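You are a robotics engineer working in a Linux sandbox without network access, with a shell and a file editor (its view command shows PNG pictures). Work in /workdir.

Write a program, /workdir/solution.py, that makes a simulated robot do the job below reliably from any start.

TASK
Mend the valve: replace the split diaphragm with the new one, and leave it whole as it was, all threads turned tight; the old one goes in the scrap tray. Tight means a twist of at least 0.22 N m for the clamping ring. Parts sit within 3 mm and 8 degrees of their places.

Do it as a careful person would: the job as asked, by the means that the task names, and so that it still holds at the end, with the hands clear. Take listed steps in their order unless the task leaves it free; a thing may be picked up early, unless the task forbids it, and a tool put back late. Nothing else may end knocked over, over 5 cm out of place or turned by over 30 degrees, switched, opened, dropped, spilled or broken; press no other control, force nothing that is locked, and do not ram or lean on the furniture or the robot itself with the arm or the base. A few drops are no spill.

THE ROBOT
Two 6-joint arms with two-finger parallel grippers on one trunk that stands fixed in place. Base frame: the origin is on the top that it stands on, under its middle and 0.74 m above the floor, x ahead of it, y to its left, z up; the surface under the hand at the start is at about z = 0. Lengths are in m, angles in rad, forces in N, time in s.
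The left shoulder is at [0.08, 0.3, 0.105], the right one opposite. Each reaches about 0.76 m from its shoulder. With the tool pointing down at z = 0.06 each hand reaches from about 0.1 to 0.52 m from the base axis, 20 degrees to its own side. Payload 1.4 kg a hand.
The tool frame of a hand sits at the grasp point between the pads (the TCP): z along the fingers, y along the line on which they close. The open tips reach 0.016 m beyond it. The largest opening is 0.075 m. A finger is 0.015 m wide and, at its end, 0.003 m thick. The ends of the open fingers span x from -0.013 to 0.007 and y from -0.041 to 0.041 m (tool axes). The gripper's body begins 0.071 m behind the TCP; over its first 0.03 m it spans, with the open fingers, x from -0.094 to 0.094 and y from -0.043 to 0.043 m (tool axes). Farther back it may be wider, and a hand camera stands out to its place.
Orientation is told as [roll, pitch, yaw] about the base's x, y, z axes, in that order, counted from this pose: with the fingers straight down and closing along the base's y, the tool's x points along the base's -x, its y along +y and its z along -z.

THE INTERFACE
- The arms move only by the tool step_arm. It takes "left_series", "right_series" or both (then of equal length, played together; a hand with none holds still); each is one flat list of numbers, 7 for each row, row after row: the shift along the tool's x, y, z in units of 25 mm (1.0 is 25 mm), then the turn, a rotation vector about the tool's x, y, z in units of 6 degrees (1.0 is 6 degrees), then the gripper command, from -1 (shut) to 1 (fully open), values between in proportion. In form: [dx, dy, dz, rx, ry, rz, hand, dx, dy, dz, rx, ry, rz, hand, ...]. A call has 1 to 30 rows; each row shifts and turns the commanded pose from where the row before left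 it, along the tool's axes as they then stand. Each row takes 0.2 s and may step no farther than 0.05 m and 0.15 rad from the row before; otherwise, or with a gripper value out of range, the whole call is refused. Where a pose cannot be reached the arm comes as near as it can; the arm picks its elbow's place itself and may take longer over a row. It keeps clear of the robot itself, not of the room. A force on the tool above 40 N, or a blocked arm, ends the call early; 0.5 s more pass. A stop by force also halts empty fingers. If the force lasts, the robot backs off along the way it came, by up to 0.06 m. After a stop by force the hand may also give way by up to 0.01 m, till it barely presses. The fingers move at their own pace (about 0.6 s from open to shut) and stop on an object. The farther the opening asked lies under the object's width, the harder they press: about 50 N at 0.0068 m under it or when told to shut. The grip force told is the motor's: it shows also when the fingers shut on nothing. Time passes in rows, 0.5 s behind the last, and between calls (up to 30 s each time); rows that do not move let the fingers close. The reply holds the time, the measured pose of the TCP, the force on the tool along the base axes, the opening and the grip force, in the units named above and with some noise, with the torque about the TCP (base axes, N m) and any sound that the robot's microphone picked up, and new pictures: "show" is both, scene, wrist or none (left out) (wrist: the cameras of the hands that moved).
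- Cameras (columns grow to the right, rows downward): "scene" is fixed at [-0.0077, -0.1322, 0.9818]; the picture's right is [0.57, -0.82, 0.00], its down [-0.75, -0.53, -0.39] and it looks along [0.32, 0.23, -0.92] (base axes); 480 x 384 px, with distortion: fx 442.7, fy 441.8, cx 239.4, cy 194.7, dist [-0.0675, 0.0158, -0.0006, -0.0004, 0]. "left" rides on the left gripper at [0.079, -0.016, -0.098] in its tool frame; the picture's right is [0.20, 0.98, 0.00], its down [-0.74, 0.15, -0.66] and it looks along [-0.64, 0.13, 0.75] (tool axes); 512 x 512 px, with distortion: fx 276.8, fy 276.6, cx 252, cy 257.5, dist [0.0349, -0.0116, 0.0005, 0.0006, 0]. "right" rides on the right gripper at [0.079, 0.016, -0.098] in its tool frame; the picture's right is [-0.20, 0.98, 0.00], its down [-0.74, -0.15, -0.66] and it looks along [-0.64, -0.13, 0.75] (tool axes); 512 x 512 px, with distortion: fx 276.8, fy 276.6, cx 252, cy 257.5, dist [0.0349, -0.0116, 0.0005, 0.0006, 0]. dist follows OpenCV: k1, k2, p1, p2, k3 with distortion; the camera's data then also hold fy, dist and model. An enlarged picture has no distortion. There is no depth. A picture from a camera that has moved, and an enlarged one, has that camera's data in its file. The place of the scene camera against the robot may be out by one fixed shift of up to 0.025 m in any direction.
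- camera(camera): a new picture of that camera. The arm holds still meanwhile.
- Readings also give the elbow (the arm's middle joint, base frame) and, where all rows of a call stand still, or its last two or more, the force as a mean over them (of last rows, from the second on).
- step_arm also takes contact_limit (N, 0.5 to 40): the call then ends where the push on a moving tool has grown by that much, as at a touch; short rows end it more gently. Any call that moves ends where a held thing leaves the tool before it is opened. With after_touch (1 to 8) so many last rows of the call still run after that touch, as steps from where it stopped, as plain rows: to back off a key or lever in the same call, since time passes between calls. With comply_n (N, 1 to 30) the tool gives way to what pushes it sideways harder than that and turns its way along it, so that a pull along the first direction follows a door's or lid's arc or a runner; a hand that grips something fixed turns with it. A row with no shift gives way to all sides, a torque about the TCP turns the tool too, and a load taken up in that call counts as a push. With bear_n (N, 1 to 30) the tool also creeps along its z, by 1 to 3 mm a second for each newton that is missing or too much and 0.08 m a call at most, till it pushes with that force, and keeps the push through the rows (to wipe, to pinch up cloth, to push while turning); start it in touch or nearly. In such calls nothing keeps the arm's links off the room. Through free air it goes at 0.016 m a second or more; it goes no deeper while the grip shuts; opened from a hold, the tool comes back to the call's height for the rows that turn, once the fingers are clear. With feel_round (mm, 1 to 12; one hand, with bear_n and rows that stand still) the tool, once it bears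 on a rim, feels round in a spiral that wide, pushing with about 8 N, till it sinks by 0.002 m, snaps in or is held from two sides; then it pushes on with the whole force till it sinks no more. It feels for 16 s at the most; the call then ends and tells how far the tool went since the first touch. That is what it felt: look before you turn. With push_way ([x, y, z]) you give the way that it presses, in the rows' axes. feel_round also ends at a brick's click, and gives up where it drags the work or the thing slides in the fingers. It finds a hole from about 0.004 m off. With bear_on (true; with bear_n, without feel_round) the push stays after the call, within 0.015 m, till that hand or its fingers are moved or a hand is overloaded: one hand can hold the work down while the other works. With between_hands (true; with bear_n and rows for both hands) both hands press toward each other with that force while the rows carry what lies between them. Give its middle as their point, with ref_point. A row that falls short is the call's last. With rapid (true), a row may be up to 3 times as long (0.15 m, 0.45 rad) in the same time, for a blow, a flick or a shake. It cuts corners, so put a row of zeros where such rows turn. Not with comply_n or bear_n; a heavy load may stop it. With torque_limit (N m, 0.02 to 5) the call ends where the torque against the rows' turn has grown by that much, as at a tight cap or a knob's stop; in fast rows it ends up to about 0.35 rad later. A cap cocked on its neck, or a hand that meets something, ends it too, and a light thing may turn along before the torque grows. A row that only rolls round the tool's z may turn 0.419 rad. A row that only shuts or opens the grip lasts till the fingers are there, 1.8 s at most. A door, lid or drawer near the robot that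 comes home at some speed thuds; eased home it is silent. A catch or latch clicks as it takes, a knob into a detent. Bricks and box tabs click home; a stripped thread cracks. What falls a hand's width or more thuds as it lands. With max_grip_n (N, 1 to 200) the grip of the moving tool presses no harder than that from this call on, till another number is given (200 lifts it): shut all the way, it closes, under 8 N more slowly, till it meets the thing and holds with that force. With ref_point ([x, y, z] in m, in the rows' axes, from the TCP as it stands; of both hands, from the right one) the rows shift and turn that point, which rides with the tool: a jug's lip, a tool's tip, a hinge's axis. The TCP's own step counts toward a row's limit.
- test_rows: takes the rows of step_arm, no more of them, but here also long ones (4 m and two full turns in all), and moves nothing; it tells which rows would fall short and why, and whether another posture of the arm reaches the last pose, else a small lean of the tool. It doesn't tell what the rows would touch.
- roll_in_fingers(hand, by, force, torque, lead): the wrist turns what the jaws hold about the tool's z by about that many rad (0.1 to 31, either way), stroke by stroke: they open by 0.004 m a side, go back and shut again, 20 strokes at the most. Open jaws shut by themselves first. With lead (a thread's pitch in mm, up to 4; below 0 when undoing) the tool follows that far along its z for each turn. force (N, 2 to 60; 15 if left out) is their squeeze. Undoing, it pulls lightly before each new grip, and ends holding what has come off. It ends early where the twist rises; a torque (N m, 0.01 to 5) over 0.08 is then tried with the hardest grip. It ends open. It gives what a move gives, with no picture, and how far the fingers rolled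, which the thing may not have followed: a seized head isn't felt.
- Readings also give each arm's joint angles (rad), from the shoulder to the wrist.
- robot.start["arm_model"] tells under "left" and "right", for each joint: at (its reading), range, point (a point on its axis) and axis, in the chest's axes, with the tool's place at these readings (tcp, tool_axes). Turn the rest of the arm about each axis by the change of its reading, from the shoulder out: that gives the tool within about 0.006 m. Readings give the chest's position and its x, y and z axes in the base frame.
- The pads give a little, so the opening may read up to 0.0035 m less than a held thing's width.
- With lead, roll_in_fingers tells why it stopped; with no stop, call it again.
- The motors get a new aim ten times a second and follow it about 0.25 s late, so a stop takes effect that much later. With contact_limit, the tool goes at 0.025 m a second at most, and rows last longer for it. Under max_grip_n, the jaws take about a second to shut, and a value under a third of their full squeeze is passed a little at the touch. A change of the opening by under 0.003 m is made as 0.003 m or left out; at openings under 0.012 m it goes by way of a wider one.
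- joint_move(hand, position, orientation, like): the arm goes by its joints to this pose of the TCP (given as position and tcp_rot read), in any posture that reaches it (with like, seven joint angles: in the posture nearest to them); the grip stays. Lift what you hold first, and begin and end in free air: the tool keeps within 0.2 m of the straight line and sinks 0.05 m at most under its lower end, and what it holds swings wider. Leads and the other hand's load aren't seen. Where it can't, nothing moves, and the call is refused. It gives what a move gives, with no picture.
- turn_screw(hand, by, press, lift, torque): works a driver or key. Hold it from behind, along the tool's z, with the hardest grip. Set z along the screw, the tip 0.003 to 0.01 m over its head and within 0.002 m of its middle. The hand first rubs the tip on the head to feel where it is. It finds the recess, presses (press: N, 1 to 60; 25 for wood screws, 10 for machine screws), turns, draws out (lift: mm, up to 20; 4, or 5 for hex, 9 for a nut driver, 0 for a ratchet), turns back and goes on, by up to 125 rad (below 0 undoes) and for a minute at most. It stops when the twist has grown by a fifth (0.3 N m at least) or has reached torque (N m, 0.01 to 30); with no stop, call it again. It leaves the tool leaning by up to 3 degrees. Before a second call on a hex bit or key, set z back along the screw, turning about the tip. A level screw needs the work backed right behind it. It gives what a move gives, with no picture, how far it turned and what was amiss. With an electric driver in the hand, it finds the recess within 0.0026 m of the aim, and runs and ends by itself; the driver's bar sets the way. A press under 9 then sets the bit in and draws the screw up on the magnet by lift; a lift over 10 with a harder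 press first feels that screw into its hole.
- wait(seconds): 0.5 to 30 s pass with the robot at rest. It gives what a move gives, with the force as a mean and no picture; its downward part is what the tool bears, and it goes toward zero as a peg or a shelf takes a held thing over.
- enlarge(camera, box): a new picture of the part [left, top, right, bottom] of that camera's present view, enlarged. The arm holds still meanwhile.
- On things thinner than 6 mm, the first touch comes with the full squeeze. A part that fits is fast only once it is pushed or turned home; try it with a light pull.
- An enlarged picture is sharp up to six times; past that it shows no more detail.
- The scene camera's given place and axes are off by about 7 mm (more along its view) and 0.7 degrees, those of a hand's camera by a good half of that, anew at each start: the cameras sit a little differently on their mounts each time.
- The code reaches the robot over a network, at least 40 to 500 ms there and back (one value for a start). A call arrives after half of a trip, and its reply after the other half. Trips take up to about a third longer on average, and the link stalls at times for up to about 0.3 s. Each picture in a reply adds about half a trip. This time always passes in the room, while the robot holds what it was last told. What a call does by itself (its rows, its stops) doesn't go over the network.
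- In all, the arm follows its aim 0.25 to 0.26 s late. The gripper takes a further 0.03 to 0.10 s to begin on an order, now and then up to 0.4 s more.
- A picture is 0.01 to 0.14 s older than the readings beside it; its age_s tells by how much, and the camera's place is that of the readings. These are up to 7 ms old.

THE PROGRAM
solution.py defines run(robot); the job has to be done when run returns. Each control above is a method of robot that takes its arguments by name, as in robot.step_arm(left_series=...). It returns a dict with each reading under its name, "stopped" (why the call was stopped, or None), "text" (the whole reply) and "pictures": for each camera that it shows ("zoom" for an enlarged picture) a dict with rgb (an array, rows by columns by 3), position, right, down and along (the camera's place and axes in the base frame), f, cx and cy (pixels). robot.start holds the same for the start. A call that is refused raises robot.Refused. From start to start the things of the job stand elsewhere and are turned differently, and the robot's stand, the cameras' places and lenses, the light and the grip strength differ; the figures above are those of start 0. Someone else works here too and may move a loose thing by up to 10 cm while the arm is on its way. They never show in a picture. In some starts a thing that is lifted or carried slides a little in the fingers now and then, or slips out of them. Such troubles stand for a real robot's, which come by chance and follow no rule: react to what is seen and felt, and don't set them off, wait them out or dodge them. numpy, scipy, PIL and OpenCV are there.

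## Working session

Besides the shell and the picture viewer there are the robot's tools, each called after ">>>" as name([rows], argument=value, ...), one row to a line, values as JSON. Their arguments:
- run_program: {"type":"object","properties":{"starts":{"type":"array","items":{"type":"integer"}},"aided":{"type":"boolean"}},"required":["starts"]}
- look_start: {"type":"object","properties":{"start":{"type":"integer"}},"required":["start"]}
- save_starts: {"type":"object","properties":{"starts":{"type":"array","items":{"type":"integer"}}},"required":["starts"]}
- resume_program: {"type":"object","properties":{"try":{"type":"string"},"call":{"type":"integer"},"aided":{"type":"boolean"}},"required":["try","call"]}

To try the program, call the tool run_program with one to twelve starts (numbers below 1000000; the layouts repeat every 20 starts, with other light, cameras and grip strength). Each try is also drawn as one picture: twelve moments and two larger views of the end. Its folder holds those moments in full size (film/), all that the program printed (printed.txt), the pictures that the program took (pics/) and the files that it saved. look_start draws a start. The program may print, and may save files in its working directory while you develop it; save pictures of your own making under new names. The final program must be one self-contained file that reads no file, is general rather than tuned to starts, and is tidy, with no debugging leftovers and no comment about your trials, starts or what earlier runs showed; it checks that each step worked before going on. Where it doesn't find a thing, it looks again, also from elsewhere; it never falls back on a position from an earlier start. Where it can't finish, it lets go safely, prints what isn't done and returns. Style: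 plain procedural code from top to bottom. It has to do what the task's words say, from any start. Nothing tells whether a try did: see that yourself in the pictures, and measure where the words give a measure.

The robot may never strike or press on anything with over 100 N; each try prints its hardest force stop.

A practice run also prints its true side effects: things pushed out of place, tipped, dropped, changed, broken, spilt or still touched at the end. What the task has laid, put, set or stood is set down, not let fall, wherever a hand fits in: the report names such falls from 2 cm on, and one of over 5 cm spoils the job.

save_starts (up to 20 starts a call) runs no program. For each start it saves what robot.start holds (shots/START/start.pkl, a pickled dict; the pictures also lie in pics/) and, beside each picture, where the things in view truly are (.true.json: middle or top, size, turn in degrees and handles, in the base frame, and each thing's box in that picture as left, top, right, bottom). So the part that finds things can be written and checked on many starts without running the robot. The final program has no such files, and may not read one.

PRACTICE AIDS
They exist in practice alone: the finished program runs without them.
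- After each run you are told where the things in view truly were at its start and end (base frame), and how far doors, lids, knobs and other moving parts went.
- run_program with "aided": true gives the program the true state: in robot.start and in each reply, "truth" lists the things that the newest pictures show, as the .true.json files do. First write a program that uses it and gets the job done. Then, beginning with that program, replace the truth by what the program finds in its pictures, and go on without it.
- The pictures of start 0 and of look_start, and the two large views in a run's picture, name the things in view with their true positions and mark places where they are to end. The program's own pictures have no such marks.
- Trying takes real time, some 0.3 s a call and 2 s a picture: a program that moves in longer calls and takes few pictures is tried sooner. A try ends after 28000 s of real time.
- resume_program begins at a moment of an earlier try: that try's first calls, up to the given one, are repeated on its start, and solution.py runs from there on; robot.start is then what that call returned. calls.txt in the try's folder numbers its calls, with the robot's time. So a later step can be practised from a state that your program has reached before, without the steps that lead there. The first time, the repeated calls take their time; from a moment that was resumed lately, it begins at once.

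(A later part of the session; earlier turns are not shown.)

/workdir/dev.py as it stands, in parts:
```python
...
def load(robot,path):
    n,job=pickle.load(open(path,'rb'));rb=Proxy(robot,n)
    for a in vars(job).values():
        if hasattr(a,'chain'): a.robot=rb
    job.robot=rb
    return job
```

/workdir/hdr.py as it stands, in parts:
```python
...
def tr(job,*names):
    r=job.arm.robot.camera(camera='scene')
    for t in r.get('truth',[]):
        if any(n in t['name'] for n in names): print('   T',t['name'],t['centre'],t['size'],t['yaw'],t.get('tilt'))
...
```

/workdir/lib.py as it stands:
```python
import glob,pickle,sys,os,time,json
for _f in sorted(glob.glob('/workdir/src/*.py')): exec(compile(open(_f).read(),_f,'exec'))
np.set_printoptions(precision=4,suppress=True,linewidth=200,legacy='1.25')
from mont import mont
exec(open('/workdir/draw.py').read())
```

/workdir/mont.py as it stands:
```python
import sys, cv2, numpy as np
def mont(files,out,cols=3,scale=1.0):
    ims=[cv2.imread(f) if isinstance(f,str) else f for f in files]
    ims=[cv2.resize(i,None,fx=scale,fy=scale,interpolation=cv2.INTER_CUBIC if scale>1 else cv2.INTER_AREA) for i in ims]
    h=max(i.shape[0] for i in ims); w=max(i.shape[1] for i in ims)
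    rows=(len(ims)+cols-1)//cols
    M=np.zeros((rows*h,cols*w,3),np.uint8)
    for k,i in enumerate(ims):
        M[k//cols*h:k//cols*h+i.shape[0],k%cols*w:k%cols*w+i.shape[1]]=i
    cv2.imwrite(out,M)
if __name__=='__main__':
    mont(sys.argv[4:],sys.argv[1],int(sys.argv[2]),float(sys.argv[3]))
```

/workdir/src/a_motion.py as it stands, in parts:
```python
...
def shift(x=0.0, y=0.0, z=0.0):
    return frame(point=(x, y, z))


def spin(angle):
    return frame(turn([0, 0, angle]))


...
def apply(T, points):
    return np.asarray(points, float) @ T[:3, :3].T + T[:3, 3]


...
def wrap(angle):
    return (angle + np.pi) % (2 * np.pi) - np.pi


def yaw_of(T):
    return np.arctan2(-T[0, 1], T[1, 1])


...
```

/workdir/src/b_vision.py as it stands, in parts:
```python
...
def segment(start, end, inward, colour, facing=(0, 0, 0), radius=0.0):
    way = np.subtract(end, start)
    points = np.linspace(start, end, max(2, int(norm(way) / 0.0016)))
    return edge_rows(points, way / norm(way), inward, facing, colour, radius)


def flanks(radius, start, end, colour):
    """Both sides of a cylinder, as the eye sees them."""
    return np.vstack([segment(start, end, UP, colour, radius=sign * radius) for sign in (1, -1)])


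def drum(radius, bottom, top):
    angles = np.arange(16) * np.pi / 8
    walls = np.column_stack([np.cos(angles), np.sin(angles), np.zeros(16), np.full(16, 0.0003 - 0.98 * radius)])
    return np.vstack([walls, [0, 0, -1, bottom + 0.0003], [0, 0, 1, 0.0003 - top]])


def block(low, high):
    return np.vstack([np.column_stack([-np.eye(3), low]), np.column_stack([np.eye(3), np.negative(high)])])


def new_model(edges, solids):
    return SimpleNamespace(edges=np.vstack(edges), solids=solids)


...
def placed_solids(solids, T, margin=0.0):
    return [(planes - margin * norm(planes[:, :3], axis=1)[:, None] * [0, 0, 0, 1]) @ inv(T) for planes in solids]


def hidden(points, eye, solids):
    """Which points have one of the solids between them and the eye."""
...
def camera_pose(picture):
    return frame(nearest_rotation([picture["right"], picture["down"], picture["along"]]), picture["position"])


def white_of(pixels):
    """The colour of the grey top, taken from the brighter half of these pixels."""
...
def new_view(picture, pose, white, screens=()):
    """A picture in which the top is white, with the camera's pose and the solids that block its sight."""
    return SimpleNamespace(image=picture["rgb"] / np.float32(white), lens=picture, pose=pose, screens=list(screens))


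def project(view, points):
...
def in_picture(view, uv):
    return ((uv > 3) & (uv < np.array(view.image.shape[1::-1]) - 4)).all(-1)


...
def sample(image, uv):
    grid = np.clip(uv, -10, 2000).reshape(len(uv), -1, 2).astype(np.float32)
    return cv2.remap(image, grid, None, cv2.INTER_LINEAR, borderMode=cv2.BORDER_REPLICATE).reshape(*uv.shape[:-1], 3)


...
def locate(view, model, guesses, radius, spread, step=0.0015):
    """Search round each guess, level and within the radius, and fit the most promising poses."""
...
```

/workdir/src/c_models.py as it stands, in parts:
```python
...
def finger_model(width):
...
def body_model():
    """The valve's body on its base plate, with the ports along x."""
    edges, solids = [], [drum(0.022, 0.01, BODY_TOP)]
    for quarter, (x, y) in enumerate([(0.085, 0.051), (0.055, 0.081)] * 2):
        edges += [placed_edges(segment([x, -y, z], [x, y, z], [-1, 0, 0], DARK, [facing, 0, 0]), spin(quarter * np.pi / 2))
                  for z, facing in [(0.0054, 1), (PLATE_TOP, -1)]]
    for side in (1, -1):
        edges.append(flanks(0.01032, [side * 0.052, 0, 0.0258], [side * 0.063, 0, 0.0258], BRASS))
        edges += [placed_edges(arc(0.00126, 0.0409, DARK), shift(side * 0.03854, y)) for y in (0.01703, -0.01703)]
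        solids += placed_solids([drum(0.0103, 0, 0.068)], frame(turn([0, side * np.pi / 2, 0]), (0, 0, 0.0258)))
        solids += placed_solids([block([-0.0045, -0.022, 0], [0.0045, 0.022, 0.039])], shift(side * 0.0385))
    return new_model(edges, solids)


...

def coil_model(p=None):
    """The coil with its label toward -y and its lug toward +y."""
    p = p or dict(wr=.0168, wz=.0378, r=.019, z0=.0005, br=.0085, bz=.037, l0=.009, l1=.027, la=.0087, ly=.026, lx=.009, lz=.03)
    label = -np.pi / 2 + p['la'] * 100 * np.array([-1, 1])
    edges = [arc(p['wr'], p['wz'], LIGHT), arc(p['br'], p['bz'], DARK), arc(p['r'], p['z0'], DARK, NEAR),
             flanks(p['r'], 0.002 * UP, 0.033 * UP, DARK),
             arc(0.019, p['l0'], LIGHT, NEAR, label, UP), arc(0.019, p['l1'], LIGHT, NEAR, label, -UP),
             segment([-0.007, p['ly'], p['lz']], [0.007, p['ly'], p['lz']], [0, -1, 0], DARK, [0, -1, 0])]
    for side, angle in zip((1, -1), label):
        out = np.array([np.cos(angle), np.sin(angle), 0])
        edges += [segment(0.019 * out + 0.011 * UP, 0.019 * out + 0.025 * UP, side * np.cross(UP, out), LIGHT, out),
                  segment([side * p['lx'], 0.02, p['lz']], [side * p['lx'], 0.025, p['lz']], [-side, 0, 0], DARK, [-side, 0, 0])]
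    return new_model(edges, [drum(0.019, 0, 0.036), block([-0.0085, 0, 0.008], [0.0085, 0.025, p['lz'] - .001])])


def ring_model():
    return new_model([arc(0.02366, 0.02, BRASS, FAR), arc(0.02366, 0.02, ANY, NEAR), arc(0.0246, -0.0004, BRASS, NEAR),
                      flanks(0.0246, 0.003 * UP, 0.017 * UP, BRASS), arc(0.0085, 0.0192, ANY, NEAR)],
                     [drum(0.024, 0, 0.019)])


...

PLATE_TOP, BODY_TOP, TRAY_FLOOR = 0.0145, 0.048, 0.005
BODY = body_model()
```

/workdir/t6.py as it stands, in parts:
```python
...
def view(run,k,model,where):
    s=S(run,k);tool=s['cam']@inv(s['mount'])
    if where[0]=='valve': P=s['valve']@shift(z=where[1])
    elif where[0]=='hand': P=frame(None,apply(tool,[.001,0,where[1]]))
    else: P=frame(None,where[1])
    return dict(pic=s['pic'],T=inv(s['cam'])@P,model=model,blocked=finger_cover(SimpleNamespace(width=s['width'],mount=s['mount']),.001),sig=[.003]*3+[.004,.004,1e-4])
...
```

View /workdir/v/a.png

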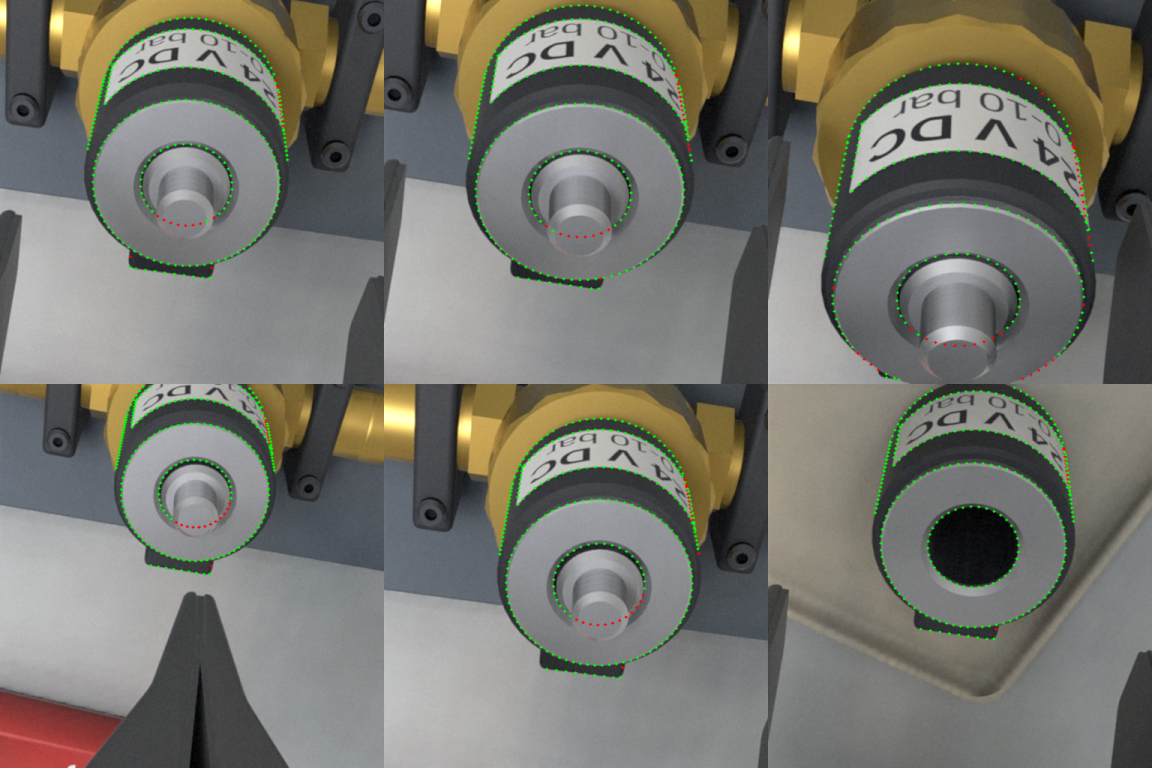

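```bash
cd /workdir && python - <<'EOF'
import re
s=open('src/c_models.py').read()
a=s.index('def coil_model');b=s.index('def ring_model')
s=s[:a]+'''def coil_model():
    """The coil with its label toward -y and its lug toward +y."""
    label = -np.pi / 2 + np.array([-1.063, 1.063])
    edges = [arc(0.01708, 0.0378, LIGHT), arc(0.00845, 0.0369, DARK), arc(0.019, 0.0038, DARK, NEAR),
             flanks(0.019, 0.005 * UP, 0.033 * UP, DARK),
             arc(0.019, 0.0109, LIGHT, NEAR, label, UP), arc(0.019, 0.0292, LIGHT, NEAR, label, -UP),
             segment([-0.007, 0.0257, 0.0285], [0.007, 0.0257, 0.0285], [0, -1, 0], DARK, [0, -1, 0])]
    for side, angle in zip((1, -1), label):
        out = np.array([np.cos(angle), np.sin(angle), 0])
        edges += [segment(0.019 * out + 0.012 * UP, 0.019 * out + 0.028 * UP, side * np.cross(UP, out), LIGHT, out),
                  segment([side * 0.0085, 0.02, 0.0285], [side * 0.0085, 0.025, 0.0285], [-side, 0, 0], DARK, [-side, 0, 0])]
    return new_model(edges, [drum(0.019, 0.003, 0.036), block([-0.008, 0, 0.008], [0.008, 0.025, 0.028])])


'''+s[b:]
s=s.replace('drum(0.022, 0.01, BODY_TOP)','drum(0.021, 0.01, 0.039)')
s=s.replace('''PLATE_TOP, BODY_TOP, TRAY_FLOOR = 0.0145, 0.048, 0.005
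BODY = body_model()
''','''def new_part(name, model, seat, height, radius, width, grip):
    """The seat is the height of its bottom in the valve; the pads grip it that far above its bottom."""
    return SimpleNamespace(name=name, model=model, seat=seat, height=height, radius=radius, width=width, grip=grip,
                           pose=None, held=None, yaw=0.0)


PLATE_TOP, BODY_TOP, TRAY_FLOOR, SCRAP_TOP = 0.0145, 0.048, 0.005, 0.028
TRAY_SIZE, SCRAP_SIZE = np.array([0.24, 0.21]), np.array([0.13, 0.11])
BODY = body_model()
''')
open('src/c_models.py','w').write(s)
EOF
cat > src/d_maps.py <<'EOF'
# ---------------------------------------------------------------- maps of the top

CELL = 0.0025
CELLS = np.stack(np.meshgrid(np.arange(0, 0.66, CELL), np.arange(-0.42, 0.7, CELL), [0.0], indexing="ij"), -1)[:, :, 0]


def top_view(view, height):
    """For each cell at that height: whether the view shows it, its brightness, warmth and redness."""
    points, eye = CELLS + height * UP, view.pose[:3, 3]
    uv = project(view, points)
    seen = in_picture(view, uv) & (norm(points - eye, axis=2) < 2.2 * (eye[2] - height))
    seen[seen] = ~hidden(points[seen], eye, view.screens)
    r, g, b = cv2.split(sample(cv2.GaussianBlur(view.image, (0, 0), 1), uv))
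    total = r + g + b + 0.05
    return seen, total / 3, (r - b) / total, (r - g) / total


def find_rectangle(evidence, size):
    """The pose of the rectangle that a map of +1 (yes), -1 (no) and 0 (not seen) bears out best, or None."""
    ticks = np.arange(-int(0.75 * size[0] / CELL), int(0.75 * size[0] / CELL) + 1) * CELL
    x, y = np.meshgrid(ticks, ticks, indexing="ij")
    best, least = None, 0.55
    for yaw in np.arange(0, np.pi, 0.05):
        c, s = np.cos(yaw), np.sin(yaw)
        inside = (np.abs(c * x + s * y) < size[0] / 2) & (np.abs(c * y - s * x) < size[1] / 2)
        scores = cv2.filter2D(np.float32(evidence), -1, np.float32(inside / inside.sum()), borderType=cv2.BORDER_CONSTANT)
        if scores.max() > least:
            best, least = shift(*CELLS.reshape(-1, 3)[scores.argmax()]) @ spin(yaw), scores.max()
    return best


def depth_inside(T, size, points):
    """How far points lie inside a rectangle at T."""
    return (size / 2 - np.abs(apply(inv(T), points)[..., :2])).min(-1)


def spot_valve(view, spread):
    """The valve's pose, where the view shows a red cap over a dark base plate, or None."""
    seen, _, _, redness = top_view(view, 0.108)
    count, labels = cv2.connectedComponents(np.uint8(seen & (redness > 0.16)))
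    blobs = [CELLS[labels == k] for k in range(1, count)]
    found = [locate(view, BODY, [shift(*blob.mean(0)) @ spin(yaw) for yaw in np.arange(0, np.pi, 0.07)], 0.021, spread, 0.0035)
             for blob in blobs if 0.00025 < len(blob) * CELL ** 2 < 0.0015]
    T, share = max(found, key=lambda pair: pair[1], default=(None, 0))
    print('spot',[round(f[1],2) for f in found])
    return T if share > 0.55 else None


EOF
cat > u2.py <<'EOF'
from lib import *
def truth(s):
    T={}
    for f in glob.glob(f'shots/{s%20}/pics/*.true.json'):
        j=json.load(open(f)); j=j if isinstance(j,list) else j.get('things',j)
        for t in j:
            if 'centre' in t: T[t['name']]=t
    return T
def err(T,t): return None if T is None else (np.round((T[:2,3]-t['centre'][:2])*1000),round(np.degrees(wrap(2*(yaw_of(T)-np.radians(t['yaw'])))/2),1))
if sys.argv[1]=='scene':
  for s in range(20):
    p=pickle.load(open(f'shots/{s}/start.pkl','rb'))['pictures']['scene'];t0=time.time()
    v=new_view(p,camera_pose(p),white_of(p['rgb']))
    T=spot_valve(v,[.005,.005,.015,.01,.01,.05]);print(s,err(T,truth(s)['returned valve body']),round(time.time()-t0,1))
else:
  ims=[]
  for d in sorted(glob.glob('runs/018_start*')):
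    s=int(d.split('start')[1]);ch,o=pickle.load(open(d+'/survey.pkl','rb'));tr=truth(s)
    white=white_of(o[1]['pic']['rgb'][:300]);W=np.zeros(CELLS.shape[:2]);R=W.copy();B=W.copy();S=W>1;red=W.copy()
    for k,e in list(enumerate(o))[::-1]:
        v=new_view(e['pic'],e['cam'],white,placed_solids(finger_model(e['width']).solids,e['cam']@inv(e['mount']),.002))
        if k==1 and 0: print(s,'valve',err(spot_valve(v,[.01,.01,.02,.08,.08,.05]),tr['returned valve body']))
        seen,b,w,r=top_view(v,.005);W[seen]=w[seen];B[seen]=b[seen];S|=seen
        s2,_,_,r2=top_view(v,.026);red[seen&s2]=np.where(np.minimum(r,r2)>.16,1,-1)[seen&s2]
    ev=np.where(S,np.clip((W-.03)/.02,-1,1),0);t0=time.time()
    T=find_rectangle(ev,TRAY_SIZE);T2=find_rectangle(red,SCRAP_SIZE)
    print(s,'tray',err(T,tr['valve repair tray']),tr['valve repair tray']['size'],'scrap',err(T2,tr['scrap tray']) if 'scrap tray' in tr else '?',round(time.time()-t0,1))
    im=np.dstack([np.clip(B*200,0,255),np.clip(128+W*1500,0,255),np.clip(128+red*120,0,255)]).astype(np.uint8)*S[...,None]
    for t,sz in((T,TRAY_SIZE),(T2,SCRAP_SIZE)):
        if t is not None: im[np.abs(depth_inside(t,sz,CELLS))<.0015]=255
    ims.append(np.ascontiguousarray(im[::-1,::-1]))
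  mont(ims,'v/a.png',3,1)
EOF
python u2.py scene | paste - - ; python u2.py maps; df -h . | tail -1
```

```text
spot [0.87, 0.4, 0.5]	0 (array([-3., -8.]), 0.6) 2.0
spot [0.89, 0.39, 0.41]	1 (array([15., -0.]), -0.2) 2.0
spot []	2 None 0.0
spot [0.9, 0.34, 0.3]	3 (array([-7., -3.]), 0.9) 1.9
spot [0.87, 0.37, 0.31]	4 (array([-2.,  1.]), -0.5) 1.8
spot [0.86, 0.38, 0.41]	5 (array([-8., 13.]), 1.5) 1.8
spot [0.82, 0.5, 0.48]	6 (array([ -7., -15.]), 1.8) 1.8
spot [0.85, 0.39, 0.43]	7 (array([-4., -8.]), 0.1) 1.9
spot [0.38, 0.73, 0.45, 0.39]	8 (array([-13.,   6.]), 0.7) 2.5
spot [0.93, 0.36, 0.36]	9 (array([-9., 13.]), -0.7) 1.9
spot [0.9, 0.38, 0.39]	10 (array([9., 5.]), 0.2) 2.0
spot [0.87, 0.41, 0.4]	11 (array([-4.,  3.]), 0.4) 2.0
spot [0.88, 0.33, 0.41]	12 (array([14.,  3.]), -1.0) 2.0
spot [0.89, 0.4, 0.35]	13 (array([-0.,  2.]), 0.0) 1.9
spot [0.91, 0.38, 0.43]	14 (array([ -3., -15.]), 0.3) 1.9
spot [0.85, 0.38, 0.4]	15 (array([ -9., -17.]), 1.3) 1.9
spot [0.84, 0.38, 0.47]	16 (array([-3., -5.]), -0.3) 1.9
spot [0.75, 0.24]	17 (array([-9.,  7.]), 1.8) 1.2
spot [0.92, 0.38]	18 (array([-6., -5.]), -0.6) 1.3
spot [0.92, 0.34, 0.42]	19 (array([-11.,   3.]), 0.2) 1.9
21 tray (array([20., 10.]), -4.6) [0.24, 0.21, 0.011] scrap (array([ 23., -70.]), -0.6) 0.7
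22 tray (array([ 3., 17.]), 1.1) [0.24, 0.21, 0.011] scrap (array([ 36., -23.]), 0.6) 0.6
24 tray (array([ 8., -3.]), -4.4) [0.24, 0.21, 0.011] scrap (array([ -1., -10.]), 1.2) 0.6
25 tray (array([-8., -1.]), 1.9) [0.24, 0.21, 0.011] scrap (array([ 0., 19.]), 0.9) 0.6
28 tray (array([ -5., -10.]), 0.1) [0.24, 0.21, 0.011] scrap None 0.6
29 tray (array([-24.,  10.]), -4.2) [0.24, 0.21, 0.011] scrap None 0.6
30 tray (array([ 8., -4.]), -1.5) [0.24, 0.21, 0.011] scrap (array([  1., -24.]), 0.2) 0.6
33 tray (array([15., -1.]), -0.2) [0.24, 0.21, 0.011] scrap (array([ -5., -22.]), 0.6) 0.6
34 tray (array([15.,  8.]), 2.1) [0.24, 0.21, 0.011] scrap (array([ 11., -30.]), 2.2) 0.6
36 tray (array([-3.,  2.]), 0.8) [0.24, 0.21, 0.011] scrap (array([4., 4.]), -1.8) 0.6
38 tray (array([ 9., -5.]), -1.9) [0.24, 0.21, 0.011] scrap (array([ -7., -13.]), 2.8) 0.6
39 tray (array([11.,  8.]), 5.0) [0.24, 0.21, 0.011] scrap (array([ 28., -40.]), 12.8) 0.6
/dev/vda        252G  1.8G   80G   3% /
```

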